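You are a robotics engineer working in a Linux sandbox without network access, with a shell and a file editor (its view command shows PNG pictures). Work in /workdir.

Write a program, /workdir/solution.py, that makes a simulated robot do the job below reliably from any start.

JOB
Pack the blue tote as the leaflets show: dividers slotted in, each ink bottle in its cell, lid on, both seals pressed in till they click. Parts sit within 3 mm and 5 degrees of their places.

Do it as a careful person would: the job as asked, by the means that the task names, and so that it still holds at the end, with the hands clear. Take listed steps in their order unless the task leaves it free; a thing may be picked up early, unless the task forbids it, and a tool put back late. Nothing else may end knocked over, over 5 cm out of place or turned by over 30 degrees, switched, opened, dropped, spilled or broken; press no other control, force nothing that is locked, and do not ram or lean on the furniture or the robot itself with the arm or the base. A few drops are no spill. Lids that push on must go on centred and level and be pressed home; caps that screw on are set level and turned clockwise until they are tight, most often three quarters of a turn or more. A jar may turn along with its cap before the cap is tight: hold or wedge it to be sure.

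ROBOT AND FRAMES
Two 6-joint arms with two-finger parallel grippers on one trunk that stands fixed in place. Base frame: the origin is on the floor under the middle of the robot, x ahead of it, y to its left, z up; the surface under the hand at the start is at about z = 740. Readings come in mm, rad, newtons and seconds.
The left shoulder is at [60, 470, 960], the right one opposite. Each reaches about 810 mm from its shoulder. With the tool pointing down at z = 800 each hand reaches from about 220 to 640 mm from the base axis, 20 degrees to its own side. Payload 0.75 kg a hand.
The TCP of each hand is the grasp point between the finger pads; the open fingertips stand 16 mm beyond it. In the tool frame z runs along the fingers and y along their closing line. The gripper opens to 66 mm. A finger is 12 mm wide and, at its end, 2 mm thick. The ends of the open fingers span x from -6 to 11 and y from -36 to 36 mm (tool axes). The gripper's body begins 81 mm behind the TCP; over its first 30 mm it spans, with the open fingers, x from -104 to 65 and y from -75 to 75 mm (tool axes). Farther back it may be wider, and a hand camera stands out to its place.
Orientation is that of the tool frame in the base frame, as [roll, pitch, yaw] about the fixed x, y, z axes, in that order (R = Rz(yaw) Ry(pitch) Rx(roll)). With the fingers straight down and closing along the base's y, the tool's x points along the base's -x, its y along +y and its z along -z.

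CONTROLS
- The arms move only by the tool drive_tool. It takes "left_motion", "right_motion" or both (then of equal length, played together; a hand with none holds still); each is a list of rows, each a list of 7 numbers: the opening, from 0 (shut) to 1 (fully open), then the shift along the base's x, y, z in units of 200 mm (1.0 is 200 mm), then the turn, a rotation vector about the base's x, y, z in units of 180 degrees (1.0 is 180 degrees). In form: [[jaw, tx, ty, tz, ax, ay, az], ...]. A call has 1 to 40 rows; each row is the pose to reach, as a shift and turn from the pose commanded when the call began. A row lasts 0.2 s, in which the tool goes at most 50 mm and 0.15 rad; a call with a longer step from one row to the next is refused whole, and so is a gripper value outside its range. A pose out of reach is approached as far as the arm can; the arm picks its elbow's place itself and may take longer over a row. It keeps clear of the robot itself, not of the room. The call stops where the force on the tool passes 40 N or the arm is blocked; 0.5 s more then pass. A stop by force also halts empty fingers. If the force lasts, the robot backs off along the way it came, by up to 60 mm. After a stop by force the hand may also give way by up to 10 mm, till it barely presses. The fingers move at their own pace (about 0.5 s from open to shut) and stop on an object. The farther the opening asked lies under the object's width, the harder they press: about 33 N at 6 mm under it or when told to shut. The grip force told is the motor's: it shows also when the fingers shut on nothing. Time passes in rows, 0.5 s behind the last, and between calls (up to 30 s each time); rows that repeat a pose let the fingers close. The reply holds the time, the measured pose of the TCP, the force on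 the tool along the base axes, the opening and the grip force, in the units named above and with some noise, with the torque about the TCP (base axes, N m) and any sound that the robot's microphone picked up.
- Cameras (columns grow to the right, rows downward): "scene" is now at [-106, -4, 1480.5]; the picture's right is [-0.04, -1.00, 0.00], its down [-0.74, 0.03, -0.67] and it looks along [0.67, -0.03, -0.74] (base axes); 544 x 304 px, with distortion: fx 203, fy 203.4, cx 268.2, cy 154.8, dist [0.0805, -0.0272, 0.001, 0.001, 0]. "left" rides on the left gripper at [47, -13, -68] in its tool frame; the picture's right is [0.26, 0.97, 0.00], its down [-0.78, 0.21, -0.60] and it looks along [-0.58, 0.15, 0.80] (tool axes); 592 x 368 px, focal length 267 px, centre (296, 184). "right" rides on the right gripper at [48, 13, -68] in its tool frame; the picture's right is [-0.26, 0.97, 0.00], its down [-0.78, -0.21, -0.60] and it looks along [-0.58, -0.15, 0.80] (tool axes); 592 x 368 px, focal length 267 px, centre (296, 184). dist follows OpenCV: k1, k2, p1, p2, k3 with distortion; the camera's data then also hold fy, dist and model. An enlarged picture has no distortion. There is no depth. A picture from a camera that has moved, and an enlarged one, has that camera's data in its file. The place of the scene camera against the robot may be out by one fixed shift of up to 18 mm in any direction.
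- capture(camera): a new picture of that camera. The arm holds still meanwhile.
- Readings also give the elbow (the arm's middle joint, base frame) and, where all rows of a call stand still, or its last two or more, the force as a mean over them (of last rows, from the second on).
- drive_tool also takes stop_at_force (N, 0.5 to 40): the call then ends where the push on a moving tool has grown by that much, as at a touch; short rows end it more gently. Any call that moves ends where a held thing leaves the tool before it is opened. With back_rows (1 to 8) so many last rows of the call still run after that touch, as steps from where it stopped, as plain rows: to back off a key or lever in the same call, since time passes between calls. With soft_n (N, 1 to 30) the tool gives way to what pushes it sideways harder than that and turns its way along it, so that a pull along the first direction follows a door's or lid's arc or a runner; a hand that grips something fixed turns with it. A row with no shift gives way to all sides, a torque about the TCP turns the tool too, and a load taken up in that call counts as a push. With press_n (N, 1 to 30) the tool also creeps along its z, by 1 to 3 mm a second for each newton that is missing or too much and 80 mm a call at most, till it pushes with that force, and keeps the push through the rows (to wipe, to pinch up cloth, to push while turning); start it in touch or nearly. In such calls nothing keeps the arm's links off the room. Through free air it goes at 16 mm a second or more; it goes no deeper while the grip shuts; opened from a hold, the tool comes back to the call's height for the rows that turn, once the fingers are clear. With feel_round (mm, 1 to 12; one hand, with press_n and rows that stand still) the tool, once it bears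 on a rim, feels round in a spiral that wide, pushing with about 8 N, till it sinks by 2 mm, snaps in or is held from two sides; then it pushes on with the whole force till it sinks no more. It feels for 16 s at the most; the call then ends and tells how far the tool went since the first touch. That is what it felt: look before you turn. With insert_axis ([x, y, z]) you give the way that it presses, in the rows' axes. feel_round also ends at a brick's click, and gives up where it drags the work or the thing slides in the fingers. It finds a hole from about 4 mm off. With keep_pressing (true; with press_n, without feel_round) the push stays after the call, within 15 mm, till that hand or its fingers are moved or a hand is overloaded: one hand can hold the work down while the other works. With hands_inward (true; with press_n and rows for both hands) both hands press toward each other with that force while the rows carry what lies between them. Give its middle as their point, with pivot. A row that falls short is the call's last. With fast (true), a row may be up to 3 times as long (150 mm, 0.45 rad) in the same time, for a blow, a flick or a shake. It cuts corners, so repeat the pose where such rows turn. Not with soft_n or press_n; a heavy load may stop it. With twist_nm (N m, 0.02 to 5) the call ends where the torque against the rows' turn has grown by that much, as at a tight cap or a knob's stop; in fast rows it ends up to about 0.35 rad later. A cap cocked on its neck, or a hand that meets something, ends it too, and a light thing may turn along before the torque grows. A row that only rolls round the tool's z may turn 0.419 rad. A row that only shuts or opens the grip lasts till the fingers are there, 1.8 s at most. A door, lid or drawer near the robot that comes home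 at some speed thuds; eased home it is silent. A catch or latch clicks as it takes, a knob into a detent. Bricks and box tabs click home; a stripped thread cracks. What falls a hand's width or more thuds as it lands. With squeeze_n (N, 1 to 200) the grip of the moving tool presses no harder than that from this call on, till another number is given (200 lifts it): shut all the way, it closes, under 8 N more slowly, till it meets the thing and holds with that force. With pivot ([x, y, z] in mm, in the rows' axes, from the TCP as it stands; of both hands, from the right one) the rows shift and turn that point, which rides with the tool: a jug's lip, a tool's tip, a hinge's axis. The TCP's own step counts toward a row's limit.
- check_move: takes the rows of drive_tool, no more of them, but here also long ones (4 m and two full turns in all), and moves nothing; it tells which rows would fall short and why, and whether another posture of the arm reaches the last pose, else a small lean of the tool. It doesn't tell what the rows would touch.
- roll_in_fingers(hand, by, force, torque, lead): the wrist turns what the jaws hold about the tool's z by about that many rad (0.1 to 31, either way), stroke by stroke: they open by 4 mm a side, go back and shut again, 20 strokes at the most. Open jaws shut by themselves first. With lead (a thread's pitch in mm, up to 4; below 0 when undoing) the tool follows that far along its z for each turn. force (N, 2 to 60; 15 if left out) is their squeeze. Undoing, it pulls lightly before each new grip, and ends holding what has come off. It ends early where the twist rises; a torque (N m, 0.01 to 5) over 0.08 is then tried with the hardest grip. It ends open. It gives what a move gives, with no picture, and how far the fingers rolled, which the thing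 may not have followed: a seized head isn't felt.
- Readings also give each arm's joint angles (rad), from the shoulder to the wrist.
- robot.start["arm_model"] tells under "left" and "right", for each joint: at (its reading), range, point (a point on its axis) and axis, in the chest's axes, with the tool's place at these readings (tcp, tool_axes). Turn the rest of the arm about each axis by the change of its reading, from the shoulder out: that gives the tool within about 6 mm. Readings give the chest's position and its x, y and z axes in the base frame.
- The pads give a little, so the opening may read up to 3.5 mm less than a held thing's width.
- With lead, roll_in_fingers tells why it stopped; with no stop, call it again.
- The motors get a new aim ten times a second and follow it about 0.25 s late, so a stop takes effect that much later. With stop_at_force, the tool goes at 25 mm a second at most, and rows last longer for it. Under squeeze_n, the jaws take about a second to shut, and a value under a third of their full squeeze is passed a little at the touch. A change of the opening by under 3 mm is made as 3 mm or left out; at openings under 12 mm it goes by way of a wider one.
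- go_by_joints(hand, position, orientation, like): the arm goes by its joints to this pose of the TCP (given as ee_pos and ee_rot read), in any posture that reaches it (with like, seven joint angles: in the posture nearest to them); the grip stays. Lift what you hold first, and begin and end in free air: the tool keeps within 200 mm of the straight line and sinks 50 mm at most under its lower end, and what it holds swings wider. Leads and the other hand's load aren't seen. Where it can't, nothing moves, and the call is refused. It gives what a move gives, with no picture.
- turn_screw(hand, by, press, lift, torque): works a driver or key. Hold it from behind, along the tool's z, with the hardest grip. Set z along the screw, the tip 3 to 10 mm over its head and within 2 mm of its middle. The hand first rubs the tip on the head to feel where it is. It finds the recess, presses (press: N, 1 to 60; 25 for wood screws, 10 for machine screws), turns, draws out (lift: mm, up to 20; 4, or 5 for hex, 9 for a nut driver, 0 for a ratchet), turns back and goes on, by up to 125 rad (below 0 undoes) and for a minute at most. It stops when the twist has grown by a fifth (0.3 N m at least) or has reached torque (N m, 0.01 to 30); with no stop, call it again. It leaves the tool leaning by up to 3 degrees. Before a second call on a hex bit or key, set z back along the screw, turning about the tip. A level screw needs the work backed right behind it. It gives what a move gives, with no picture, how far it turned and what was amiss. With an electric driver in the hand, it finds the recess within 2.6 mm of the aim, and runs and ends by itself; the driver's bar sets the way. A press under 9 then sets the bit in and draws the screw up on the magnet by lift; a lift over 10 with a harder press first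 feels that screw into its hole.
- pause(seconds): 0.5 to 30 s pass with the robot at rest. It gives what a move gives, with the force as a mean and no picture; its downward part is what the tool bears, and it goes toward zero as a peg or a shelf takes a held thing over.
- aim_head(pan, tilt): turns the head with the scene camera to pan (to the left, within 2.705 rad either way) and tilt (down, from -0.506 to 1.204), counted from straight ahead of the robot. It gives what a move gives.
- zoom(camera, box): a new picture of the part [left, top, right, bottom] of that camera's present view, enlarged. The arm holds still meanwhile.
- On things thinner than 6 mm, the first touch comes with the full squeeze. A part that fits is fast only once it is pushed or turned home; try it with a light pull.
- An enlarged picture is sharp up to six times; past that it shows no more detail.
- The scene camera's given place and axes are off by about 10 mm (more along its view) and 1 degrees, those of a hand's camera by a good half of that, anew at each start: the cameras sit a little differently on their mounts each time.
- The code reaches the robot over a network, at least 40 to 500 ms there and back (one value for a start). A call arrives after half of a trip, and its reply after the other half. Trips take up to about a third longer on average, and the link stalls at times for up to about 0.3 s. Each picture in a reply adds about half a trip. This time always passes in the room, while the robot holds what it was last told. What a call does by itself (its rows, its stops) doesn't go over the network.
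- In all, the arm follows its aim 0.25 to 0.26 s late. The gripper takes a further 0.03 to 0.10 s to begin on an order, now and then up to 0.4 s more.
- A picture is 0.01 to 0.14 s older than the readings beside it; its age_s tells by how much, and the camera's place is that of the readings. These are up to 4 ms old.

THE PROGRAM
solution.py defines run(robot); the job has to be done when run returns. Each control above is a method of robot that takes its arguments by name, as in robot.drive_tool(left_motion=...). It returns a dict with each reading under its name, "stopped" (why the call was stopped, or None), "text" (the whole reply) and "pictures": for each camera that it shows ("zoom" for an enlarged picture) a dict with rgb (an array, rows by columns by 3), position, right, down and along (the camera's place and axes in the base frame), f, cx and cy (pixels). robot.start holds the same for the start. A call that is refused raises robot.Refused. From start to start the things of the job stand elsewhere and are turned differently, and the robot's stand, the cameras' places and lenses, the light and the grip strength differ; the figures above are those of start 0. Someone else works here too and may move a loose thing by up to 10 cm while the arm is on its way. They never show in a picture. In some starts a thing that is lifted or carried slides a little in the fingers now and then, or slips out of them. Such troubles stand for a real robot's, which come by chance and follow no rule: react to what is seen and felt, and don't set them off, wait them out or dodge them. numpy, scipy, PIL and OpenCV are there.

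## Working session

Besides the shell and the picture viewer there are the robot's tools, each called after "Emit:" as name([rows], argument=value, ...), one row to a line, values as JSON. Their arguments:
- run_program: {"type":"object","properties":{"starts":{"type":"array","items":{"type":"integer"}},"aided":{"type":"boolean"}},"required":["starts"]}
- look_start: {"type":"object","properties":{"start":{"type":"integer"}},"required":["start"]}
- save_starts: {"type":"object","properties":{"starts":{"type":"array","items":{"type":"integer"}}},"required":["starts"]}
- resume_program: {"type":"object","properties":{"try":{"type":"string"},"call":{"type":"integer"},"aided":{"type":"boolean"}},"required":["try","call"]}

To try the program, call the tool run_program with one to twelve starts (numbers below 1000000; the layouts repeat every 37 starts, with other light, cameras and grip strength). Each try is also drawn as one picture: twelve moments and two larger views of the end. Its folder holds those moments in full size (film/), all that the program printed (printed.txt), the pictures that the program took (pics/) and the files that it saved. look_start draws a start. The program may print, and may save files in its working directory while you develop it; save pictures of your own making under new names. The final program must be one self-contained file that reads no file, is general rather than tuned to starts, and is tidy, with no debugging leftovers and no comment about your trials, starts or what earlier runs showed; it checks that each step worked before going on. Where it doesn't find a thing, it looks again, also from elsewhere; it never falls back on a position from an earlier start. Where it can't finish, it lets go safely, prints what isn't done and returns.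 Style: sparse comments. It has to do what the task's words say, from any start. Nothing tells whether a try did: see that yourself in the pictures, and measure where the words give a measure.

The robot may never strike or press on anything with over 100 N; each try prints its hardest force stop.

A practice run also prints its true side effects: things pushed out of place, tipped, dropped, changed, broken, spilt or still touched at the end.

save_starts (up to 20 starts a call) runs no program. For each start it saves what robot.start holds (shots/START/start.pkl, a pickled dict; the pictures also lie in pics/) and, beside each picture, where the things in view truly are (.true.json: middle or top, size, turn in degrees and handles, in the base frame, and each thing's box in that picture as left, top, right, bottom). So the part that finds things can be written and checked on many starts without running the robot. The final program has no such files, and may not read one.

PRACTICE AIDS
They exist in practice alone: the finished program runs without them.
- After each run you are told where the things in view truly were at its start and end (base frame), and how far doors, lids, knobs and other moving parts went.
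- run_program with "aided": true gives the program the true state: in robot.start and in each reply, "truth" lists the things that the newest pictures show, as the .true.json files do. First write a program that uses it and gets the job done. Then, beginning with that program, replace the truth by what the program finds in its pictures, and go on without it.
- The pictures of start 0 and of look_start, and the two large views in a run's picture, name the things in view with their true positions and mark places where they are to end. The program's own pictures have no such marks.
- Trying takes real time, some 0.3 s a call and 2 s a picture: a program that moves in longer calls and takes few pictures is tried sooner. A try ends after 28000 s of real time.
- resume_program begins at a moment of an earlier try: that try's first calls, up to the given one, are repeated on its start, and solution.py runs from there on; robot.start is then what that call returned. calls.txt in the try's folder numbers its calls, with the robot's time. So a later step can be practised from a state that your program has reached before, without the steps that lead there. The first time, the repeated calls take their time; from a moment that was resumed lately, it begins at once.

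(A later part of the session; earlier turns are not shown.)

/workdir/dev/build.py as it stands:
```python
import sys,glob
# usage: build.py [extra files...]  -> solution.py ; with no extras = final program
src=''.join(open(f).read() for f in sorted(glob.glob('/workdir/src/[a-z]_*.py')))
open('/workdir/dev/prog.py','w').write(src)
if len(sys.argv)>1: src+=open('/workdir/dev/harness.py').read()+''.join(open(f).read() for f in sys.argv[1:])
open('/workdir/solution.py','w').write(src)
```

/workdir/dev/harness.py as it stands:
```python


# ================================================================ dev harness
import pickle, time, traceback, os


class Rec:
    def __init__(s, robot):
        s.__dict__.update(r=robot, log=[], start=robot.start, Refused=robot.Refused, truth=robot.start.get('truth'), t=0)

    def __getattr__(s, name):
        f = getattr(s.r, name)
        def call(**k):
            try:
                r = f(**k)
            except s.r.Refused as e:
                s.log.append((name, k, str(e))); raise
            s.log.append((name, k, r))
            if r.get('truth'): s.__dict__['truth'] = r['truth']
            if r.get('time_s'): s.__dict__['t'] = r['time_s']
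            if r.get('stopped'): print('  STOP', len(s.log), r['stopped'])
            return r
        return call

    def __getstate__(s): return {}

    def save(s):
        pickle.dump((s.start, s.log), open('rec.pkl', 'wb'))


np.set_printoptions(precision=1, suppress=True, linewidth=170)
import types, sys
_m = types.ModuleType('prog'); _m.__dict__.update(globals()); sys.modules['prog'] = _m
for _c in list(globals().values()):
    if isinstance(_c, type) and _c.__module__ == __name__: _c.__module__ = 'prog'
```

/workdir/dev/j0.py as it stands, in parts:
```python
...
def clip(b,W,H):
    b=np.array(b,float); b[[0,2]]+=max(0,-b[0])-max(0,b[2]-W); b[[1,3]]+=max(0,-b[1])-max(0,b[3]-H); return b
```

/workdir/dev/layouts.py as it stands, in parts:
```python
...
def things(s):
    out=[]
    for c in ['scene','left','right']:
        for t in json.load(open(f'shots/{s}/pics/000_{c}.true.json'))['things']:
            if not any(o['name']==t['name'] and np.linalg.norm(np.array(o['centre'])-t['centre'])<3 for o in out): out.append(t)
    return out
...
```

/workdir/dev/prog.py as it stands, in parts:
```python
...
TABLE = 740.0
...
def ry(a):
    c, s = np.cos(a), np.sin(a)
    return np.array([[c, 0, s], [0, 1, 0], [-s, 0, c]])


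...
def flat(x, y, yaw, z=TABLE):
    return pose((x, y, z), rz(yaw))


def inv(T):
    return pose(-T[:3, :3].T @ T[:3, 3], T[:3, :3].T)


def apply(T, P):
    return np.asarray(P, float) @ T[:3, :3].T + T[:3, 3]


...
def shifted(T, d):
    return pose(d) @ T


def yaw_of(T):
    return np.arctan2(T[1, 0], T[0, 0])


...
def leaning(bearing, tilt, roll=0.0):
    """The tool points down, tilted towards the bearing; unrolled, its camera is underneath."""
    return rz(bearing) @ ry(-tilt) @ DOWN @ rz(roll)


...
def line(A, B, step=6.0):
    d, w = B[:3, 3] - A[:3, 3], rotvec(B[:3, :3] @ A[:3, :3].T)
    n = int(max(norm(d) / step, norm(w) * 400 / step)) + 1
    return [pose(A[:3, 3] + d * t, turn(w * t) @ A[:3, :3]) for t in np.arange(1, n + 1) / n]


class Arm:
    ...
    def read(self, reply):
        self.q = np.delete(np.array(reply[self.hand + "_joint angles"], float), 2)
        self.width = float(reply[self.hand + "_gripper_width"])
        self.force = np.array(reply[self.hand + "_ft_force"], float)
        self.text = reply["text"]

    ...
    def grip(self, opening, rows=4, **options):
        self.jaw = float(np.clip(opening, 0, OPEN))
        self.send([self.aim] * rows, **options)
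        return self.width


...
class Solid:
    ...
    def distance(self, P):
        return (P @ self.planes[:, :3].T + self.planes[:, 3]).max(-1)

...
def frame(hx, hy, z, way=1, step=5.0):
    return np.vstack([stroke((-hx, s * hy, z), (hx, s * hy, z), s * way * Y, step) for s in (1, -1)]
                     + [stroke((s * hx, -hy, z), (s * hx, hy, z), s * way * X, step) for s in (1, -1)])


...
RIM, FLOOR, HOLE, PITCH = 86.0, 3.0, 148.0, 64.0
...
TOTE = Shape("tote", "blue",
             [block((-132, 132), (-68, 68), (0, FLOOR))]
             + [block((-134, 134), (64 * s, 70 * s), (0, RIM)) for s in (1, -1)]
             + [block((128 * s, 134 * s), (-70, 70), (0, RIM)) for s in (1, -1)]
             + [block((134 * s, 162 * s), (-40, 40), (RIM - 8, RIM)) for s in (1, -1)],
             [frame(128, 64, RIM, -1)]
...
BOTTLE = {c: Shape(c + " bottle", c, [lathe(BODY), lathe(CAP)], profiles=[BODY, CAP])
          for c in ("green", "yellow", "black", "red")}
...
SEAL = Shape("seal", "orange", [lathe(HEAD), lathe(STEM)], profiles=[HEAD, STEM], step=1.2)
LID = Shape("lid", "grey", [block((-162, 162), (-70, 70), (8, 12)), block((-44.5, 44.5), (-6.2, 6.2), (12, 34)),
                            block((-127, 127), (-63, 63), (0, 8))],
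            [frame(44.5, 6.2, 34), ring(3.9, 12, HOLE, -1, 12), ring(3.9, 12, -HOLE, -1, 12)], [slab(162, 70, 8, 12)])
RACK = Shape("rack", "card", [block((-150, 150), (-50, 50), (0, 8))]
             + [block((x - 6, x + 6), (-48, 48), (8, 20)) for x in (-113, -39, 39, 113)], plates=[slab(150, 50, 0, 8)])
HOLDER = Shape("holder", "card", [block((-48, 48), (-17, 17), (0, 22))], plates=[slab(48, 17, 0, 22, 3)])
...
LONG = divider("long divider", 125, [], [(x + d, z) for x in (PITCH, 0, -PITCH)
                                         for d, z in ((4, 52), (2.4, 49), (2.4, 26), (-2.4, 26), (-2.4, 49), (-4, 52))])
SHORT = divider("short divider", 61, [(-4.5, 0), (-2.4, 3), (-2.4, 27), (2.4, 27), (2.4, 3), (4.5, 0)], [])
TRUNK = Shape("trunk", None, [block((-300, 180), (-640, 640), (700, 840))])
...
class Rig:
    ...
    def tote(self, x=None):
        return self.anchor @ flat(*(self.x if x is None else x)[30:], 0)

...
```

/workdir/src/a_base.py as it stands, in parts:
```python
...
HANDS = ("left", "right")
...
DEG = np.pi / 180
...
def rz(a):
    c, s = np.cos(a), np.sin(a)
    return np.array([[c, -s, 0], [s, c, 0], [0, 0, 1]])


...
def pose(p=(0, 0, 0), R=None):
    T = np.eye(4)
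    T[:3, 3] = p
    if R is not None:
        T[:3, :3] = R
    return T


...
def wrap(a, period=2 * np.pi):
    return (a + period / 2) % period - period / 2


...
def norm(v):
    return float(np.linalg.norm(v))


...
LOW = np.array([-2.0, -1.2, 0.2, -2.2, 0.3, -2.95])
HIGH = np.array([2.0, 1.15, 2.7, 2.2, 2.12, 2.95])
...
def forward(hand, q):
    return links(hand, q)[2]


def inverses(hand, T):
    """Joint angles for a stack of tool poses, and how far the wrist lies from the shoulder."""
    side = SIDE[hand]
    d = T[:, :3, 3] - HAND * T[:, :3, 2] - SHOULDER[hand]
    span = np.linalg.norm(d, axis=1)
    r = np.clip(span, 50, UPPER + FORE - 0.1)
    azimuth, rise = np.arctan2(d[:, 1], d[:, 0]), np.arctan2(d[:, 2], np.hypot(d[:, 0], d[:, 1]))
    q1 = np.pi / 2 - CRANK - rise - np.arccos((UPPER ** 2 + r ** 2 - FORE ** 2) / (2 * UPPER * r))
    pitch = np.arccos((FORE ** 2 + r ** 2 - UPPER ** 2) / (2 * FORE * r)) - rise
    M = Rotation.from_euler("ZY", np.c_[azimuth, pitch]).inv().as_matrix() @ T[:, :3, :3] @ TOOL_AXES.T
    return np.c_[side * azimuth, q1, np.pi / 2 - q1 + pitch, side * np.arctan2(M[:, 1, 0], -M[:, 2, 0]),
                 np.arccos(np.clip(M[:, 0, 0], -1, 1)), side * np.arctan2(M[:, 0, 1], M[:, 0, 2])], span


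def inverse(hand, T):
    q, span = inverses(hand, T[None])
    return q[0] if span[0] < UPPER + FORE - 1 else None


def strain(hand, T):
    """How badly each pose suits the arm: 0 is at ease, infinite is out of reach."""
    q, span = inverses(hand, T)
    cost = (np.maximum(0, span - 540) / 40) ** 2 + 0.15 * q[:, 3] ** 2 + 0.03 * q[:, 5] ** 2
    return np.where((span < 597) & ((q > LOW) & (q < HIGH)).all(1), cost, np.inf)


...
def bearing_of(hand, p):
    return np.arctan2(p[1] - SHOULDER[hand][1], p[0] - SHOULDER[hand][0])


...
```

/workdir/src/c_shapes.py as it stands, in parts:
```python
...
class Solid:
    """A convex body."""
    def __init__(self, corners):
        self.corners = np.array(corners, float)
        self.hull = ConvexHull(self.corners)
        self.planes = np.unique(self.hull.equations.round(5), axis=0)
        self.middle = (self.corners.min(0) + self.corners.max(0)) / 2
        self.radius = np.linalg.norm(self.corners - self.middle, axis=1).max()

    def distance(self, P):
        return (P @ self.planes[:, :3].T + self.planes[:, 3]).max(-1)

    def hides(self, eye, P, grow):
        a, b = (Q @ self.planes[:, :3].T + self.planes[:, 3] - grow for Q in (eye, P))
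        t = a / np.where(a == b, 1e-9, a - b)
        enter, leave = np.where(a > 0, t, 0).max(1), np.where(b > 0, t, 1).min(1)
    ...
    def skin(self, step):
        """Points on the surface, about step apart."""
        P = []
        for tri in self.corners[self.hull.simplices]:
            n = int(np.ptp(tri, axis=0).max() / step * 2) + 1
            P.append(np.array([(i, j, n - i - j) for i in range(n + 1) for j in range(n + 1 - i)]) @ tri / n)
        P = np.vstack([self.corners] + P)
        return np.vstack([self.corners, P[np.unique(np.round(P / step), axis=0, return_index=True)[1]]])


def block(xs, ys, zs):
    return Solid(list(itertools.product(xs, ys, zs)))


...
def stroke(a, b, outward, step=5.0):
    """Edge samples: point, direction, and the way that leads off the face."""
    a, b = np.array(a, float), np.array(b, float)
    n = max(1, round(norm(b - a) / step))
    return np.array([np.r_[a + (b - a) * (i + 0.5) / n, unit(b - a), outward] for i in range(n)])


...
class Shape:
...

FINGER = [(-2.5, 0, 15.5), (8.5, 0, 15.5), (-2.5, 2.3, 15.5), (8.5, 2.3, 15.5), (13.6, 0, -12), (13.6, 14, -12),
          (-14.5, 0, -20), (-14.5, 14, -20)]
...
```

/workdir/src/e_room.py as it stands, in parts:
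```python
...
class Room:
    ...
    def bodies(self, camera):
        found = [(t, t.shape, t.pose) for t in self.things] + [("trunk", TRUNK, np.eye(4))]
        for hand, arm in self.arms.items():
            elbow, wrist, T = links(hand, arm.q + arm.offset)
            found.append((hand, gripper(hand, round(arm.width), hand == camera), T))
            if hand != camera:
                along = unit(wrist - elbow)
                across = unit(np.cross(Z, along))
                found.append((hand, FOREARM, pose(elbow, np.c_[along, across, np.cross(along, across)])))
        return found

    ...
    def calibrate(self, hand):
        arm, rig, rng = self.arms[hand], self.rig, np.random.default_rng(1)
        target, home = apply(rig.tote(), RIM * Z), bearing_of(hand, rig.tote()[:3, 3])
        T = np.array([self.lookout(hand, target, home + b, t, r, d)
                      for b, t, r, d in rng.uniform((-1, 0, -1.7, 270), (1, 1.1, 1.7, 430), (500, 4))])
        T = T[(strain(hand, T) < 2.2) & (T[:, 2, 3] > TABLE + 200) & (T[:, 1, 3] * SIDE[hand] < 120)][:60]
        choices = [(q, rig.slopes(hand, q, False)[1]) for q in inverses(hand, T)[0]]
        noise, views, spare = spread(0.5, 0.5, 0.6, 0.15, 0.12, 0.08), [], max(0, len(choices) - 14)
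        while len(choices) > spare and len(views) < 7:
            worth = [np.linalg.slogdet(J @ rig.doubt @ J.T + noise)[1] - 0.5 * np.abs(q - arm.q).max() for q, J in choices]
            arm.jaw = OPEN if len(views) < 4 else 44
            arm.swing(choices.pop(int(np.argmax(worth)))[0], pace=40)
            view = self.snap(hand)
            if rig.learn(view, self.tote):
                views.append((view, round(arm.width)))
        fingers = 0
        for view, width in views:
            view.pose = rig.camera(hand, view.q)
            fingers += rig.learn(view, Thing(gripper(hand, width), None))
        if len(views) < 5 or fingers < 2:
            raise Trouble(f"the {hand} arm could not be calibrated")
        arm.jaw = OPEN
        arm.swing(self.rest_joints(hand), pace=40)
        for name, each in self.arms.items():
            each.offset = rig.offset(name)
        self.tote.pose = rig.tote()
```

View /workdir/dev/m.png

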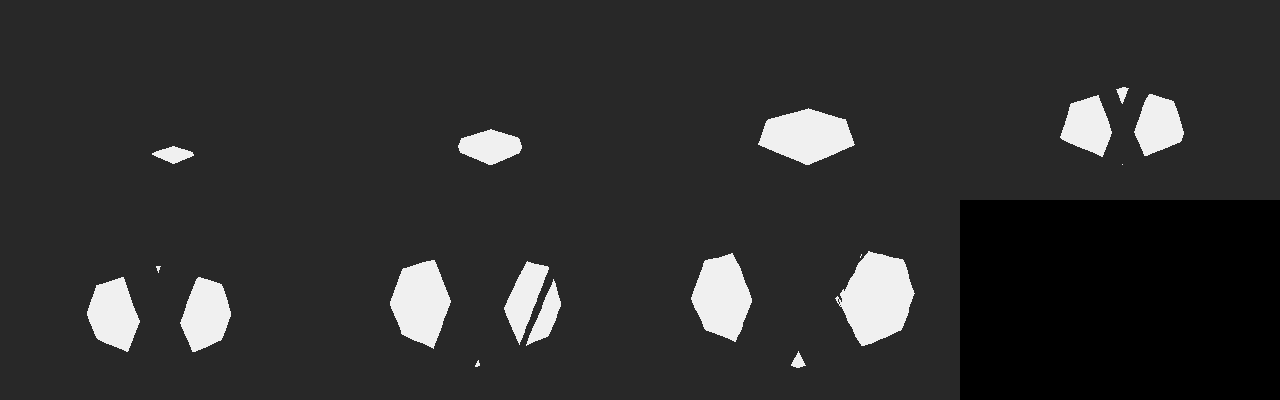

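```bash
cd /workdir
python - <<'E'
s=open('src/c_shapes.py').read()
a=s.index('FINGER = [')
s=s[:a]+'''FINGER = [(x, y, z) for xs, ys, z in (((-2, 8), (0, 1.5), 15.5), ((-21.5, 18), (0, 25), -40)) for x in xs for y in ys]
KNUCKLE = [(x, y, z) for xs, ys, z in (((-20, 18), (0, 23), -35), ((-26, 28), (0, 28), -48), ((-28, 28), (0, 30), -81))
           for x in xs for y in ys]
HOUSING = [block((-30, 30), (-75, 75), (-111, -81)), block((-104, -30), (-24, 24), (-135, -81)),
           block((-35, 35), (-35, 35), (-200, -111)), block((30, 66), (-26, 26), (-100, -68))]


@functools.lru_cache(None)
def gripper(opening, fingers_only=False):
    solids, edges = [] if fingers_only else list(HOUSING), []
    for s in (1, -1):
        place = lambda p: (p[0], s * (opening / 2 + p[1]), p[2])
        solids += [Solid([place(p) for p in part]) for part in (FINGER, KNUCKLE)]
        edges += [stroke(place((8.44, 2.33, 14)), place((13.63, 13.93, -12)), s * Y, 1.5),
                  stroke(place((-1, 0, 15.5)), place((7, 0, 15.5)), Z, 1.0),
                  stroke(place((-2.49, 0.14, 13)), place((-14.46, 3.49, -20)), -s * Y, 1.5)]
    return Shape("gripper", None, solids, edges)
'''
s=s.replace('''        self.radius = np.linalg.norm(self.corners - self.middle, axis=1).max()

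    def edges(self, eye):''','''        self.radius = np.linalg.norm(self.corners - self.middle, axis=1).max()
        self.turns = np.array([pose(R=rz(a)) for a in np.linspace(0, 2 * np.pi, 24 if profiles else 2, False)])

    @functools.cached_property
    def skin(self):
        return np.vstack([s.skin(min(10, self.radius / 5)) for s in self.solids])

    def edges(self, eye):''')
s=s.replace('''        P = np.vstack([self.corners] + P)
        return np.vstack([self.corners, P[np.unique(np.round(P / step), axis=0, return_index=True)[1]]])''','''        P = np.vstack([self.corners] + P)
        return P[np.unique(np.round(P / step), axis=0, return_index=True)[1]]''')
open('src/c_shapes.py','w').write(s)
s=open('src/e_room.py').read()
s=s.replace('gripper(hand, round','gripper(round').replace('gripper(hand, width)','gripper(width)')
open('src/e_room.py','w').write(s)
s=open('src/a_base.py').read()
old=s[s.index('    M = Rotation.from_euler("ZY"'):s.index('def inverse(hand, T):')]
s=s.replace(old,'''    ca, sa, cp, sp = np.cos(azimuth), np.sin(azimuth), np.cos(pitch), np.sin(pitch)
    fore = np.stack([ca * cp, sa * cp, -sp, -sa, ca, 0 * ca, ca * sp, sa * sp, cp], 1).reshape(-1, 3, 3)
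    M = fore @ T[:, :3, :3]
    return np.c_[side * azimuth, q1, np.pi / 2 - q1 + pitch, side * np.arctan2(M[:, 1, 2], -M[:, 2, 2]),
                 np.arccos(np.clip(M[:, 0, 2], -1, 1)), side * np.arctan2(M[:, 0, 1], -M[:, 0, 0])], span


''')
open('src/a_base.py','w').write(s)
E
python dev/build.py; cd dev; cat > t.py <<'E'
from draw import *
import time
rng=np.random.default_rng(0)
for h in HANDS:
    q=rng.uniform(LOW,HIGH,(200,6))*.7+np.array([0,0,.3,0,.2,0]); T=np.array([forward(h,a) for a in q]); print(np.percentile(np.abs(inverses(h,T)[0]-q).max(1),[50,80]))
T=np.tile(T,(500,1,1)); t=time.time(); strain('left',T); print(time.time()-t)
import os; os.chdir('..')
from layouts import things
for s in range(37):
    T=things(s); g=lambda n:[t for t in T if n in t['name']]
    print(s,'tote',g('blue')[0]['centre'][:2],'ld',g('long')[0]['centre'][:2],'seals',[(int(norm(np.array(t['centre'][:2])-[60,-470])),int(wrap(t['yaw']*DEG-bearing_of('right',t['centre']))/DEG)) for t in g('seal')],'maxD',int(max(norm(np.array(t['centre'][:2])-[60,470]) for t in g('bottle'))),len(g('bottle')),[ (t['name'],t['centre'][:2],t['yaw']) for t in g('hold')+g('rack')])
E
python t.py | sed 's/\.0//g'
```

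```text
[0. 0.]
[0. 0.]
027384281158447266
0 tote [548, -141] ld [391, -121] seals [(588, 0), (395, -95)] maxD 692 8 []
1 tote [540, -50] ld [420, 31] seals [(431, -56), (555, 58)] maxD 739 8 []
2 tote [540, 50] ld [423, 58] seals [(594, -65), (575, 118)] maxD 667 8 []
3 tote [483, 61] ld [354, 44] seals [(556, -82), (468, 85)] maxD 631 8 []
4 tote [579, -58] ld [401, -31] seals [(472, -4), (509, 105)] maxD 682 8 []
5 tote [511, -44] ld [386, -22] seals [(487, -65), (320, -29)] maxD 707 8 []
6 tote [528, -9] ld [355, -8] seals [(430, -5), (518, 158)] maxD 593 8 []
7 tote [523, 74] ld [401, 50] seals [(489, 2), (554, 113)] maxD 676 8 []
8 tote [535, -85] ld [411, -61] seals [(338, 119), (424, -18)] maxD 667 8 []
9 tote [622, -193] ld [391, -157] seals [(243, 23), (410, -13)] maxD 736 8 []
10 tote [522, -148] ld [382, -140] seals [(574, -89), (695, 55)] maxD 661 8 []
11 tote [648, -161] ld [441, -117] seals [(497, -89), (343, -178)] maxD 737 8 []
12 tote [532, -106] ld [401, -50] seals [(499, 149), (307, 72)] maxD 670 8 []
13 tote [520, -173] ld [393, -132] seals [(242, 58)] maxD 660 8 [('divider rack', [357, -135], -86)]
14 tote [529, -151] ld [372, -61] seals [(334, -80), (282, 160)] maxD 574 8 []
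15 tote [470, -201] ld [351, -200] seals [(253, 165), (564, -150)] maxD 815 8 []
16 tote [540, -50] ld [388, -44] seals [(301, -104), (503, 20)] maxD 689 8 []
17 tote [528, 57] ld [392, 54] seals [(613, -165), (339, 56)] maxD 674 8 []
18 tote [481, -73] ld [351, 36] seals [(304, 68), (433, -62)] maxD 697 8 []
19 tote [535, 6] ld [386, 66] seals [(409, 107), (317, -41)] maxD 634 8 []
20 tote [564, 1] ld [397, -20] seals [(641, 175), (472, -34)] maxD 636 8 []
21 tote [499, 41] ld [361, 67] seals [(414, -78), (325, -54)] maxD 581 8 []
22 tote [490, -50] ld [351, -50] seals [(418, 64), (235, -87)] maxD 638 8 []
23 tote [496, 72] ld [373, 55] seals [(523, 78), (624, -151)] maxD 649 8 []
24 tote [560, -27] ld [406, -54] seals [(457, -95), (277, 83)] maxD 743 8 []
25 tote [563, -55] ld [438, -57] seals [(545, -53), (349, -114)] maxD 702 8 []
26 tote [576, -44] ld [445, 18] seals [(421, -63), (312, 149)] maxD 667 8 []
27 tote [516, 33] ld [401, 50] seals [(584, -16), (480, -54)] maxD 709 8 []
28 tote [516, -155] ld [401, -150] seals [(493, -121)] maxD 867 8 [('divider rack', [365, -150], -90)]
29 tote [513, -46] ld [401, -50] seals [(372, 54), (454, 26)] maxD 709 8 []
30 tote [563, -69] ld [382, -56] seals [(567, -16)] maxD 624 8 [('divider rack', [346, -58], -86)]
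31 tote [577, -2] ld [442, 26] seals [(455, 112), (377, 74)] maxD 660 8 []
32 tote [475, -1] ld [352, -19] seals [(363, 130), (418, 170)] maxD 698 8 []
33 tote [583, -27] ld [393, 12] seals [(510, 58), (361, -65)] maxD 617 8 []
34 tote [540, -150] ld [384, -155] seals [(410, -8), (454, -30)] maxD 821 8 []
35 tote [521, 45] ld [401, 50] seals [(521, 49), (476, 20)] maxD 709 8 []
36 tote [523, 59] ld [382, 46] seals [(395, -128), (569, -85)] maxD 642 8 []
```

```bash
cd /workdir && git init -q 2>/dev/null; mv src/e_room.py src/f_room.py && cat > src/e_plan.py <<'E'


# ---------------------------------------------------------------- planning

CELLS = {(x, y): colour for y, row in ((-32.5, ("green", "yellow", "black", "red")), (32.5, ("red", "black", "yellow", "green")))
         for x, colour in zip((96.5, 32, -32, -96.5), row)}
STEPS = [[(LONG, flat(0, 0, 0, FLOOR))],
         [(SHORT, flat(x, 0, np.pi / 2, FLOOR)) for x in (0, PITCH, -PITCH)],
         [(BOTTLE[colour], flat(x, y, 0, FLOOR)) for (x, y), colour in CELLS.items()],
         [(LID, flat(0, 0, 0, RIM - 8))],
         [(SEAL, flat(x, 0, 0, RIM - 12)) for x in (HOLE, -HOLE)]]
PLACES = [(step, shape, at) for step, places in enumerate(STEPS) for shape, at in places]
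STAGE = (0, 0, 1, 2, 2)
LYING = {SEAL: pose((16, 0, 9), ry(-np.pi / 2)), **{b: pose((30, 0, 26), ry(-np.pi / 2)) for b in BOTTLE.values()}}
REGRASP, DRAG, MISSING = 4.0, 5.0, 14.0


class Thing:
    def __init__(self, shape, where):
        self.shape, self.pose, self.name, self.place = shape, where, shape.name, None


class Relief:
    """The height of everything over the table on a 1 mm grid, grown by several margins."""

    ORIGIN, SIZE = np.array([100, -850]), np.array([760, 1700])

    def __init__(self, things):
        height = np.full(self.SIZE, TABLE, np.float32)
        for P in sorted((apply(t.pose, s.corners) for t in things for s in t.shape.solids), key=lambda P: P[:, 2].max()):
            corners = np.round((P[:, :2] - self.ORIGIN)[:, ::-1] * 8).astype(np.int32)
            cv2.fillConvexPoly(height, cv2.convexHull(corners), float(P[:, 2].max()), shift=3)
        self.grown = {}
        for margin in range(1, 17):
            height = cv2.dilate(height, cv2.getStructuringElement(cv2.MORPH_CROSS if margin % 2 else cv2.MORPH_RECT, (3, 3)))
            if margin in (1, 2, 4, 8, 16):
                self.grown[margin] = height.ravel() + margin

    def rise(self, T, points, *margins):
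        """How far points that ride on each pose must be raised to keep each margin."""
        P = (T[:, :3, :3].astype(np.float32) @ points.T.astype(np.float32)) + T[:, :3, 3:].astype(np.float32)
        i, j = (np.clip(P[:, k] - (self.ORIGIN[k] - 0.5), 0, self.SIZE[k] - 1).astype(np.int32) for k in (0, 1))
        return np.array([(self.grown[m][i * self.SIZE[1] + j] - P[:, 2]).max(1) for m in margins])

    def crowding(self, T, opening):
        """How tight each tool pose is: 0 is roomy, infinite touches."""
        cost = np.zeros(len(T))
        for points, margins, weights in zip(hand_skin(round(opening)), ((1, 2, 4), (4, 8, 16)), ((0.8, 0.3), (1.2, 0.3))):
            for rows in np.array_split(np.flatnonzero(cost < np.inf), len(T) // 500 + 1):
                tight = self.rise(T[rows], points, *margins) > 0
                cost[rows] += np.where(tight[0], np.inf, weights @ tight[1:])
        return cost


@functools.lru_cache(None)
def hand_skin(opening):
    """Points on the fingers' ends and on the rest of the gripper."""
    solids = gripper(opening).solids
    ends = np.vstack([s.skin(4) for s in solids[-4::2]])
    rest = np.vstack([s.skin(11) for s in solids])
    return ends[ends[:, 2] > -32], rest[(rest[:, 2] < -40) & ((rest[:, 2] > -140) | (rest[:, 2] < -190))]


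class Grip:
    """Where the tool stands in a thing's frame when the pads, at depth, close on the point."""

    def __init__(self, point, depth, width, tilt, roll=0.0, bearing=0.0, cost=0.0, final=True):
        R = leaning(bearing, tilt * DEG, roll)
        self.pose, self.width, self.cost, self.final = pose(point - R @ [3, 0, depth], R), width, cost, final


@functools.lru_cache(None)
def grips(shape):
    rolls, tilts = (0, np.pi), range(-45, 46, 9)
    if shape is SEAL:
        found = [Grip((0, 0, 25), 10.5, 18, t, r, cost=(t - 45) ** 2 / 900) for t in (35, 40, 45, 52, 60, 75, 90) for r in rolls]
        found += [Grip((0, 0, 25), 10.5, 18, t, r, cost=1, final=False) for t in (105, 120, 135) for r in rolls]
        found += [Grip((0, 0, 16), 10, 32, 90, r, cost=2, final=False) for r in (np.pi / 2, -np.pi / 2)]
    elif shape is LID:
        found = [Grip((x, 0, 25), 8, 12.4, t, cost=(t / 40) ** 2 + abs(x) / 12) for x in (0, -15, 15) for t in tilts]
    elif shape is TOTE:
        found = [Grip((x, y, 80), 5, 6, t, cost=(t / 50) ** 2 + abs(x) / 50) for x in (0, -32, 32, -64, 64, -96, 96)
                 for y in (67, -67) for t in tilts]
    elif shape in (LONG, SHORT):
        found = [Grip((s * x, 0, 45), 3, 4, t, cost=(t / 40) ** 2 + (x / 70) ** 2) for s in (1, -1) for t in tilts
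                 for x in ((16, 42, 88) if shape is LONG else (18, 26, 38))]
    else:
        found = [Grip((0, 0, 65.5), 8, 30, t, r, cost=(t / 45) ** 2) for t in (0, 9, 17, 24, 31, 40, 50, 60, 70) for r in rolls]
    return [g for g in found
            if min(s.distance(apply(g.pose, hand_skin(round(g.width + 8))[1])).min() for s in shape.solids) > 3]


class Access:
    """What it costs each hand to hold a shape by each grip, at poses that differ only in place and yaw."""

    def __init__(self, shape, poses, lift=0.0, final=False):
        self.grips, self.poses = grips(shape), np.array(poses)
        ways = [(g, S @ grip.pose) for g, grip in enumerate(self.grips) if grip.final or not final for S in shape.turns]
        ways = [(g, G) for g, G in ways if abs(self.poses[0, 2] @ G[:, 1]) < 0.13 and self.poses[0, 2] @ G[:, 2] < 0.01]
        self.grip, self.ways = np.array([g for g, G in ways], int), np.reshape([G for g, G in ways], (-1, 4, 4))
        T = (self.poses[:, None] @ self.ways).reshape(-1, 4, 4)
        cost = [np.maximum(strain(hand, T), 0.7 * strain(hand, shifted(T, lift * Z))) for hand in HANDS]
        self.cost = np.reshape(cost, (2, len(poses), len(ways))) + [self.grips[g].cost / 2 for g in self.grip]

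    def crowd(self, relief, rows=(0,), most=6.0):
        widths = np.array([self.grips[g].width for g in self.grip])
        for width in set(widths):
            p, w = np.nonzero((self.cost[:, rows].min(0) < most) & (widths == width))
            p = np.array(rows)[p]
            self.cost[:, p, w] += relief.crowding(self.poses[p] @ self.ways[w], width + 8)
        self.cost[self.cost >= most] = np.inf
        return self

    def table(self):
        """The least cost by pose, hand and grip."""
        return np.stack([self.cost[:, :, self.grip == g].min(2, initial=np.inf).T for g in range(len(self.grips))], -1)

    def way(self, p, h, g):
        return self.ways[np.argmin(np.where(self.grip == g, self.cost[h, p], np.inf))]


class Move:
    """One hand takes a thing by the tool pose take and leaves it at goal by the tool pose leave, both in its frame."""

    def __init__(self, thing, source, target, p=0, place=None):
        total = source.table()[0] + target.table()[p]
        h, g = np.unravel_index(total.argmin(), total.shape)
        self.thing, self.place, self.cost, self.hand, self.width = thing, place, total[h, g], HANDS[h], source.grips[g].width
        if self.cost < np.inf:
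            self.take, self.leave, self.goal = source.way(0, h, g), target.way(p, h, g), target.poses[p]


FIXTURES = [Thing(TRUNK, np.eye(4)), Thing(Shape("leaflets", None, [block((745, 850), (-800, 800), (700, 1000))]), np.eye(4))]


def lift_of(shape):
    return 35.0 if shape in (LID, SEAL, TOTE) else 95.0


@functools.lru_cache(None)
def snugness(k):
    """For place k: tool poses in the tote's frame, their grips, and how tight they are in the packed tote."""
    step, shape, at = PLACES[k]
    T = flat(450, 0, np.pi / 2)
    inside = [Thing(s, T @ a) for i, (n, s, a) in enumerate(PLACES) if n <= step and i != k]
    access = Access(shape, [T @ at], final=True)
    cost = Relief([Thing(TOTE, T)] + inside).crowding(T @ at @ access.ways, access.grips[0].width + 8)
    return cost


class Planner:
    """Chooses the next move for the things as they stand."""

    def __init__(self, things):
        self.things = things
        self.tote = next(t for t in things if t.shape is TOTE)
        self.loose = [t for t in things if t.place is None and t.shape not in (TOTE, RACK, HOLDER)]
        self.todo = [k for k in range(len(PLACES)) if all(t.place != k for t in things)]
        self.now = [k for k in self.todo if PLACES[k][0] == PLACES[self.todo[0]][0]]
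        self.reliefs, self.sources = {}, {}

    def relief(self, *without):
        if without not in self.reliefs:
            self.reliefs[without] = Relief([t for t in self.things + FIXTURES if t not in without])
        return self.reliefs[without]

    def source(self, thing):
        if thing not in self.sources:
            self.sources[thing] = Access(thing.shape, [thing.pose], 35).crowd(self.relief(thing))
        return self.sources[thing]

    def rests(self, thing, keep_off=()):
        """Free poses on the table."""
        shape, near = thing.shape, min(t.pose[0, 3] for t in self.things if t.shape is RACK) - 30
        step, yaws = (20, 1) if shape in BOTTLE.values() else (35, 8)
        base = LYING[shape] if shape is SEAL else np.eye(4)
        poses = np.array([flat(x, y, yaw) @ base for x in np.arange(near, 660, step) for y in np.arange(-600, 600, step)
                          for yaw in np.arange(yaws) * 2 * np.pi / yaws / (2 if shape is LID else 1)])
        relief = Relief([t for t in self.things + FIXTURES if t is not thing] + [Thing(TOTE, T) for T in keep_off])
        points = shape.skin[::3]
        points = apply(inv(base), apply(base, points) * [1, 1, 0] + 17 * Z)
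        return poses[relief.rise(poses, points, 16)[0] < 0]

    def stopover(self, thing, onward, keep_off=(), bound=np.inf):
        """The move to the free pose from which the onward cost, by hand and grip, is least."""
        poses, source = self.rests(thing, keep_off), self.source(thing)
        if not len(poses) or source.table().min() == np.inf:
            return None
        rest = Access(thing.shape, poses, 35)
        later = Relief([t for t in self.things + FIXTURES if t is not thing] + [Thing(TOTE, T) for T in keep_off[-1:]])
        trip = np.linalg.norm(poses[:, :2, 3] - thing.pose[:2, 3], axis=1) / 600
        total = lambda t: (t + source.table()).min((1, 2)) + (t + onward).min((1, 2)) + trip + REGRASP
        hope, best = total(rest.table()), None
        for rows in np.array_split(np.argsort(hope), len(poses) // 16 + 1)[:25]:
            if hope[rows[0]] >= bound - 0.5:
                break
            cost = total(rest.crowd(later, rows).table())[rows]
            if cost.min() < bound:
                bound, best = cost.min(), Move(thing, source, rest, rows[cost.argmin()])
                best.cost = bound
        return best

    def pack(self):
        """The cheapest move of the present step: straight into the tote, or to a stopover."""
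        pairs = [(t, k, Access(t.shape, [self.tote.pose @ PLACES[k][2]], lift_of(t.shape), True).crowd(self.relief(t)))
                 for k in self.now for t in self.loose if t.shape is PLACES[k][1]]
        best = min((Move(t, self.source(t), target, place=k) for t, k, target in pairs), key=lambda m: m.cost, default=None)
        best = best if best and best.cost < np.inf else None
        for t, k, target in sorted(pairs, key=lambda p: self.source(p[0]).table().min() + p[2].table().min()):
            bound = best.cost - 1 if best else np.inf
            if self.source(t).table().min() + target.table().min() + REGRASP < bound and t.shape not in (LONG, SHORT):
                best = self.stopover(t, target.table(), bound=bound) or best
        return best

    def berths(self):
        """Poses for the tote, the present one first, with what the rest of the job would cost at each."""
        x0, y0, yaw0 = *self.tote.pose[:2, 3], yaw_of(self.tote.pose)
        poses = np.array([self.tote.pose] + [flat(x, y, yaw0 + wrap(yaw - yaw0, np.pi)) for yaw in np.array([90, 82, 98]) * DEG
                                             for x in np.arange(450, max(x0, 560) + 10, 10) for y in np.arange(-240, 170, 20)])
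        reach = {t: Access(t.shape, [t.pose], 35).table()[0] for t in self.loose}
        stages, doable = np.zeros((3, len(poses))), np.zeros(len(poses), bool)
        for k in self.todo:
            step, shape, at = PLACES[k]
            target = Access(shape, poses @ at, lift_of(shape), True)
            target.cost += snugness(k)
            table = target.table()
            cost = table.min((1, 2)) + REGRASP + 1 + (np.inf if shape in (LONG, SHORT) else 0)
            for t in self.loose:
                if t.shape is shape:
                    cost = np.minimum(cost, (table + reach[t]).min((1, 2)))
            stages[STAGE[step]] += np.minimum(cost, MISSING * (3 if step > 2 else 1))
            doable |= (cost < MISSING) & (k in self.now)
        cost = np.zeros(len(poses))
        for stage in range(2, STAGE[PLACES[self.now[0]][0]], -1):
            cost = np.minimum(cost + stages[stage], (cost + stages[stage]).min() + DRAG + 3 * stage)
        return poses, np.where(doable, cost + stages[STAGE[PLACES[self.now[0]][0]]], np.inf)

    def shift(self):
        """The move that brings the tote to a better pose or clears its way, if there is one."""
        poses, cost = self.berths()
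        start, best = self.tote.pose, None
        others = [t for t in self.things if t is not self.tote and t.place is None]
        picks = {t: Access(t.shape, [t.pose], 35) for t in self.loose if t.shape not in (LONG, SHORT)}
        picks = {t: (t.pose @ a.ways)[np.argsort(a.cost.min(0)[0])[:min(40, (a.cost.min(0) < 6).sum())]] for t, a in picks.items()}
        alone = Relief([self.tote])
        shut = lambda T: [t for t in picks if alone.crowding(start @ inv(T) @ picks[t], grips(t.shape)[0].width + 8).min(initial=9) > 3]
        bound = cost[0] + MISSING * len(shut(start))
        cost += DRAG + 0.4 * sum(t.place is not None for t in self.things) + np.linalg.norm(poses[:, :2, 3] - start[:2, 3], axis=1) / 200
        for i in np.argsort(cost):
            if cost[i] >= bound:
                break
            path = line(start, poses[i], 15)
            gaps = {t: min(s.distance(np.vstack([apply(inv(T) @ t.pose, t.shape.skin[::2]) for T in path[-1::-1]])).min()
                           for s in TOTE.solids) for t in others if norm(t.pose[:2, 3] - poses[i, :2, 3]) < 200 + t.shape.radius + 15 * len(path)}
            blockers = [t for t in gaps if gaps[t] < 7]
            total = cost[i] + REGRASP * len(blockers)
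            if total >= bound or any(t not in picks or self.source(t).table().min() == np.inf for t in blockers):
                continue
            for t in shut(poses[i]):
                if t not in blockers:
                    free = self.source(t).table().min() < np.inf
                    blockers += [t] * bool(free)
                    total += REGRASP if free else MISSING
            relief = self.relief(self.tote, *[t for t in self.things if t.place is not None], *blockers)
            ends = [Access(TOTE, [T], 35) for T in (start, poses[i])]
            both = ends[0].crowd(relief).cost + ends[1].crowd(relief).cost
            ends[0].cost = ends[1].cost = both / 2
            move = Move(self.tote, *ends)
            if total + move.cost / 2 < bound:
                bound, best = total + move.cost / 2, (move, blockers, path)
        if best is None:
            return None
        move, blockers, path = best
        for t in blockers:
            onward = np.min([Access(t.shape, [path[-1] @ at], lift_of(t.shape), True).table()[0] for step, shape, at in PLACES if shape is t.shape], 0)
            aside = self.stopover(t, np.minimum(onward, REGRASP + 1), path)
            if aside:
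                return aside
        return None if blockers else move

    def next(self):
        covered = any(t.shape is LID and t.place is not None for t in self.things)
        return (None if covered else self.shift()) or self.pack()
E
sed -i '/^class Thing:/,/^class Room:/{/^class Room:/!d}' src/f_room.py
cat > dev/offplan.py <<'E'
import sys,os,time; os.chdir('/workdir'); sys.path.insert(0,'dev')
from prog import *
from layouts import things
def world(s,rng):
    out=[]
    for t in things(s):
        n=t['name']; c=t['centre']; yaw=t['yaw']*DEG
        if 'blue' in n: out.append(Thing(TOTE,flat(c[0],c[1],wrap(yaw-np.pi/2,np.pi)+np.pi/2)))
        elif 'long' in n:
            out.append(Thing(LONG,flat(c[0],c[1],yaw,748))); R=flat(c[0],c[1],wrap(yaw+np.pi/2,np.pi)-np.pi/2)@pose((0,-36,0))
            out+= [Thing(RACK,R),Thing(HOLDER,R@flat(198,0,np.pi/2,0))]
        elif 'short' in n: out.append(Thing(SHORT,flat(c[0],c[1],yaw,748)))
        elif 'bottle' in n: out.append(Thing(BOTTLE[n.split()[0]],flat(c[0],c[1],0)))
        elif 'lid' in n: out.append(Thing(LID,flat(c[0],c[1],yaw)))
        elif 'seal' in n: out.append(Thing(SEAL,flat(c[0],c[1],rng.uniform(0,7))@LYING[SEAL]))
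    hold=[t for t in out if t.shape is HOLDER][0]
    if any(min(s.distance(apply(inv(hold.pose)@t.pose,t.shape.skin)).min() for s in HOLDER.solids)<10 for t in out if t is not hold): out.remove(hold)
    if sum(t.shape is SEAL for t in out)<2: out.append(Thing(SEAL,flat(300,-480,1)@LYING[SEAL]))
    return out
if __name__=='__main__':
  for s in eval(sys.argv[1]):
    T=world(s,np.random.default_rng(s)); t0=time.time(); log=[]; worst=0
    for n in range(45):
        P=Planner(T)
        if not P.todo: break
        m=P.next()
        if m is None: log.append('STUCK %s'%[PLACES[k][1].name for k in P.now]); break
        t=m.thing; t.pose=m.goal; t.place=m.place
        if t.shape is TOTE:
            for o in T:
                if o.place is not None: o.pose=t.pose@PLACES[o.place][2]
            log.append('T(%d,%d,%d)'%(*t.pose[:2,3],yaw_of(t.pose)/DEG))
        else: log.append(m.hand[0].upper()+t.name[:2]+('%.0f'%m.cost if m.place is not None else '~'))
    print(s,len(log),' '.join(log),'%.0fs'%(time.time()-t0),flush=True)
E
python dev/build.py; python dev/offplan.py "[0,6,11]"
```

```text
0 20 Rlo0 Rsh0 Rsh1 Rsh3 Lbl~ Lgr~ Lre~ T(500,80,82) Lbl0 Lye0 Lre0 Lgr1 Lbl1 Lre1 Lgr2 Lye3 Rli3 Rse1 Rse~ Lse1 95s
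6 17 T(460,20,82) Llo1 Lsh0 Rsh1 Lsh1 Lbl0 Lye0 Lre0 Lye1 Lgr1 Lbl1 Lre2 Lgr3 Rli1 Rse2 Rse~ Lse3 51s
11 19 T(600,-240,98) Rlo1 Rsh0 Rsh1 Rsh1 Lre~ Rre1 Lgr~ Lye~ Lye~ T(530,160,98) Lbl0 Lre0 Lye0 Lye0 Lgr0 Lbl0 Lgr5 STUCK ['lid'] 208s
```

```bash
cd /workdir && python - <<'E'
s=open('src/e_plan.py').read()
a=s.index('class Relief:'); b=s.index('    def crowding(self')
s=s[:a]+'''class Relief:
    """The height of everything round some places on a 1 mm grid, grown by several margins."""

    def __init__(self, things, poses):
        places = np.reshape(poses, (-1, 4, 4))[:, :2, 3]
        self.origin = np.maximum(places.min(0) - 220, (130, -850)).round()
        self.size = np.maximum(np.minimum(places.max(0) + 220, (790, 850)) - self.origin, 1).astype(int)
        height = np.full(self.size, 10 * TABLE, np.int16)
        for P in sorted((apply(t.pose, s.corners) for t in things for s in t.shape.solids), key=lambda P: P[:, 2].max()):
            corners = np.round((P[:, :2] - self.origin)[:, ::-1] * 8).astype(np.int32)
            cv2.fillConvexPoly(height, cv2.convexHull(corners), int(10 * P[:, 2].max()), shift=3)
        self.grown = {}
        for margin in range(1, 17):
            height = cv2.dilate(height, cv2.getStructuringElement(cv2.MORPH_CROSS if margin % 2 else cv2.MORPH_RECT, (3, 3)))
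            if margin in (1, 2, 4, 8, 16):
                self.grown[margin] = height.ravel()

    def rise(self, T, points, *margins):
        """How far points that ride on each pose must be raised to keep each margin."""
        T = (pose(np.r_[0.5 - self.origin, 0]) @ T)[:, :3].astype(np.float32)
        P = (T.reshape(-1, 4) @ np.c_[points, np.ones(len(points))].T.astype(np.float32)).reshape(len(T), 3, len(points))
        i, j = (np.clip(P[:, k].astype(np.int32), 0, self.size[k] - 1) for k in (0, 1))
        cells, level = i * int(self.size[1]) + j, (10 * P[:, 2]).astype(np.int16)
        return np.array([(self.grown[m].take(cells) - level).max(1) / 10 + m for m in margins])

'''+s[b:]
s=s.replace('len(T) // 500 + 1','len(T) // 100 + 1')
s=s.replace('''    cost = Relief([Thing(TOTE, T)] + inside).crowding(T @ at @ access.ways, access.grips[0].width + 8)
    return cost''','''    return Relief([Thing(TOTE, T)] + inside, T @ at).crowding(T @ at @ access.ways, access.grips[0].width + 8)''')
s=s.replace('''        self.reliefs, self.sources = {}, {}

    def relief(self, *without):
        if without not in self.reliefs:
            self.reliefs[without] = Relief([t for t in self.things + FIXTURES if t not in without])
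        return self.reliefs[without]
''','''        self.sources = {}

    def relief(self, poses, without, totes=()):
        return Relief([t for t in self.things + FIXTURES if t not in without] + [Thing(TOTE, T) for T in totes], poses)
''')
s=s.replace('crowd(self.relief(thing))','crowd(self.relief(thing.pose, [thing]))')
s=s.replace('''        relief = Relief([t for t in self.things + FIXTURES if t is not thing] + [Thing(TOTE, T) for T in keep_off])
''','''        relief = self.relief(poses, [thing], keep_off)
''')
s=s.replace('''        later = Relief([t for t in self.things + FIXTURES if t is not thing] + [Thing(TOTE, T) for T in keep_off[-1:]])
''','''        later = self.relief(poses, [thing], keep_off[-1:])
''')
s=s.replace('''        pairs = [(t, k, Access(t.shape, [self.tote.pose @ PLACES[k][2]], lift_of(t.shape), True).crowd(self.relief(t)))
                 for k in self.now for t in self.loose if t.shape is PLACES[k][1]]
''','''        relief = self.relief(self.tote.pose @ np.array([PLACES[k][2] for k in self.now]), [])
        targets = {k: Access(PLACES[k][1], [self.tote.pose @ PLACES[k][2]], lift_of(PLACES[k][1]), True).crowd(relief) for k in self.now}
        pairs = [(t, k, targets[k]) for k in self.now for t in self.loose if t.shape is PLACES[k][1]]
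''')
s=s.replace('alone = Relief([self.tote])','alone = Relief([self.tote], start)')
s=s.replace('relief = self.relief(self.tote, *[t for t in self.things if t.place is not None], *blockers)','relief = self.relief(path + [start], [t for t in self.things if t not in others or t in blockers])')
open('src/e_plan.py','w').write(s)
E
python dev/build.py; python -m cProfile -s tottime dev/offplan.py "[0]" | head -24 | cut -c1-150
```

```text
0 20 Rlo0 Rsh0 Rsh1 Rsh3 Lbl~ Lgr~ Lre~ T(500,80,82) Lbl0 Lye0 Lre0 Lgr1 Lbl1 Lre1 Lgr2 Lye3 Rli3 Rse1 Rse~ Lse1 90s
         19336827 function calls (19322175 primitive calls) in 91.050 seconds

   Ordered by: internal time

   ncalls  tottime  percall  cumtime  percall filename:lineno(function)
     2852   29.993    0.011   44.230    0.016 prog.py:131(inverses)
   263596   13.733    0.000   13.733    0.000 {method 'reduce' of 'numpy.ufunc' objects}
     3933    6.397    0.002    6.407    0.002 shape_base.py:380(stack)
  1538338    5.513    0.000    5.773    0.000 prog.py:70(apply)
    11256    4.103    0.000    4.175    0.000 _index_tricks_impl.py:344(__getitem__)
     2852    4.002    0.001   50.601    0.018 prog.py:152(strain)
  1531758    3.779    0.000    8.008    0.000 prog.py:66(inv)
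     1426    3.766    0.003    3.784    0.003 prog.py:84(shifted)
      713    3.425    0.005   58.213    0.082 prog.py:835(__init__)
   106288    2.602    0.000   29.117    0.000 prog.py:990(<genexpr>)
    94516    2.429    0.000   11.071    0.000 prog.py:339(distance)
  1574231    2.001    0.000    2.800    0.000 _twodim_base_impl.py:176(eye)
  1574225    1.599    0.000    4.399    0.000 prog.py:54(pose)
    11296    0.842    0.000    0.854    0.000 _methods.py:98(_clip)
    25136    0.683    0.000    3.181    0.000 _linalg.py:2623(norm)
    93180    0.549    0.000    0.889    0.000 shape_base.py:80(atleast_2d)
    93180    0.528    0.000    1.451    0.000 shape_base.py:220(vstack)
  1575254    0.509    0.000    0.509    0.000 {built-in method numpy.zeros}
```

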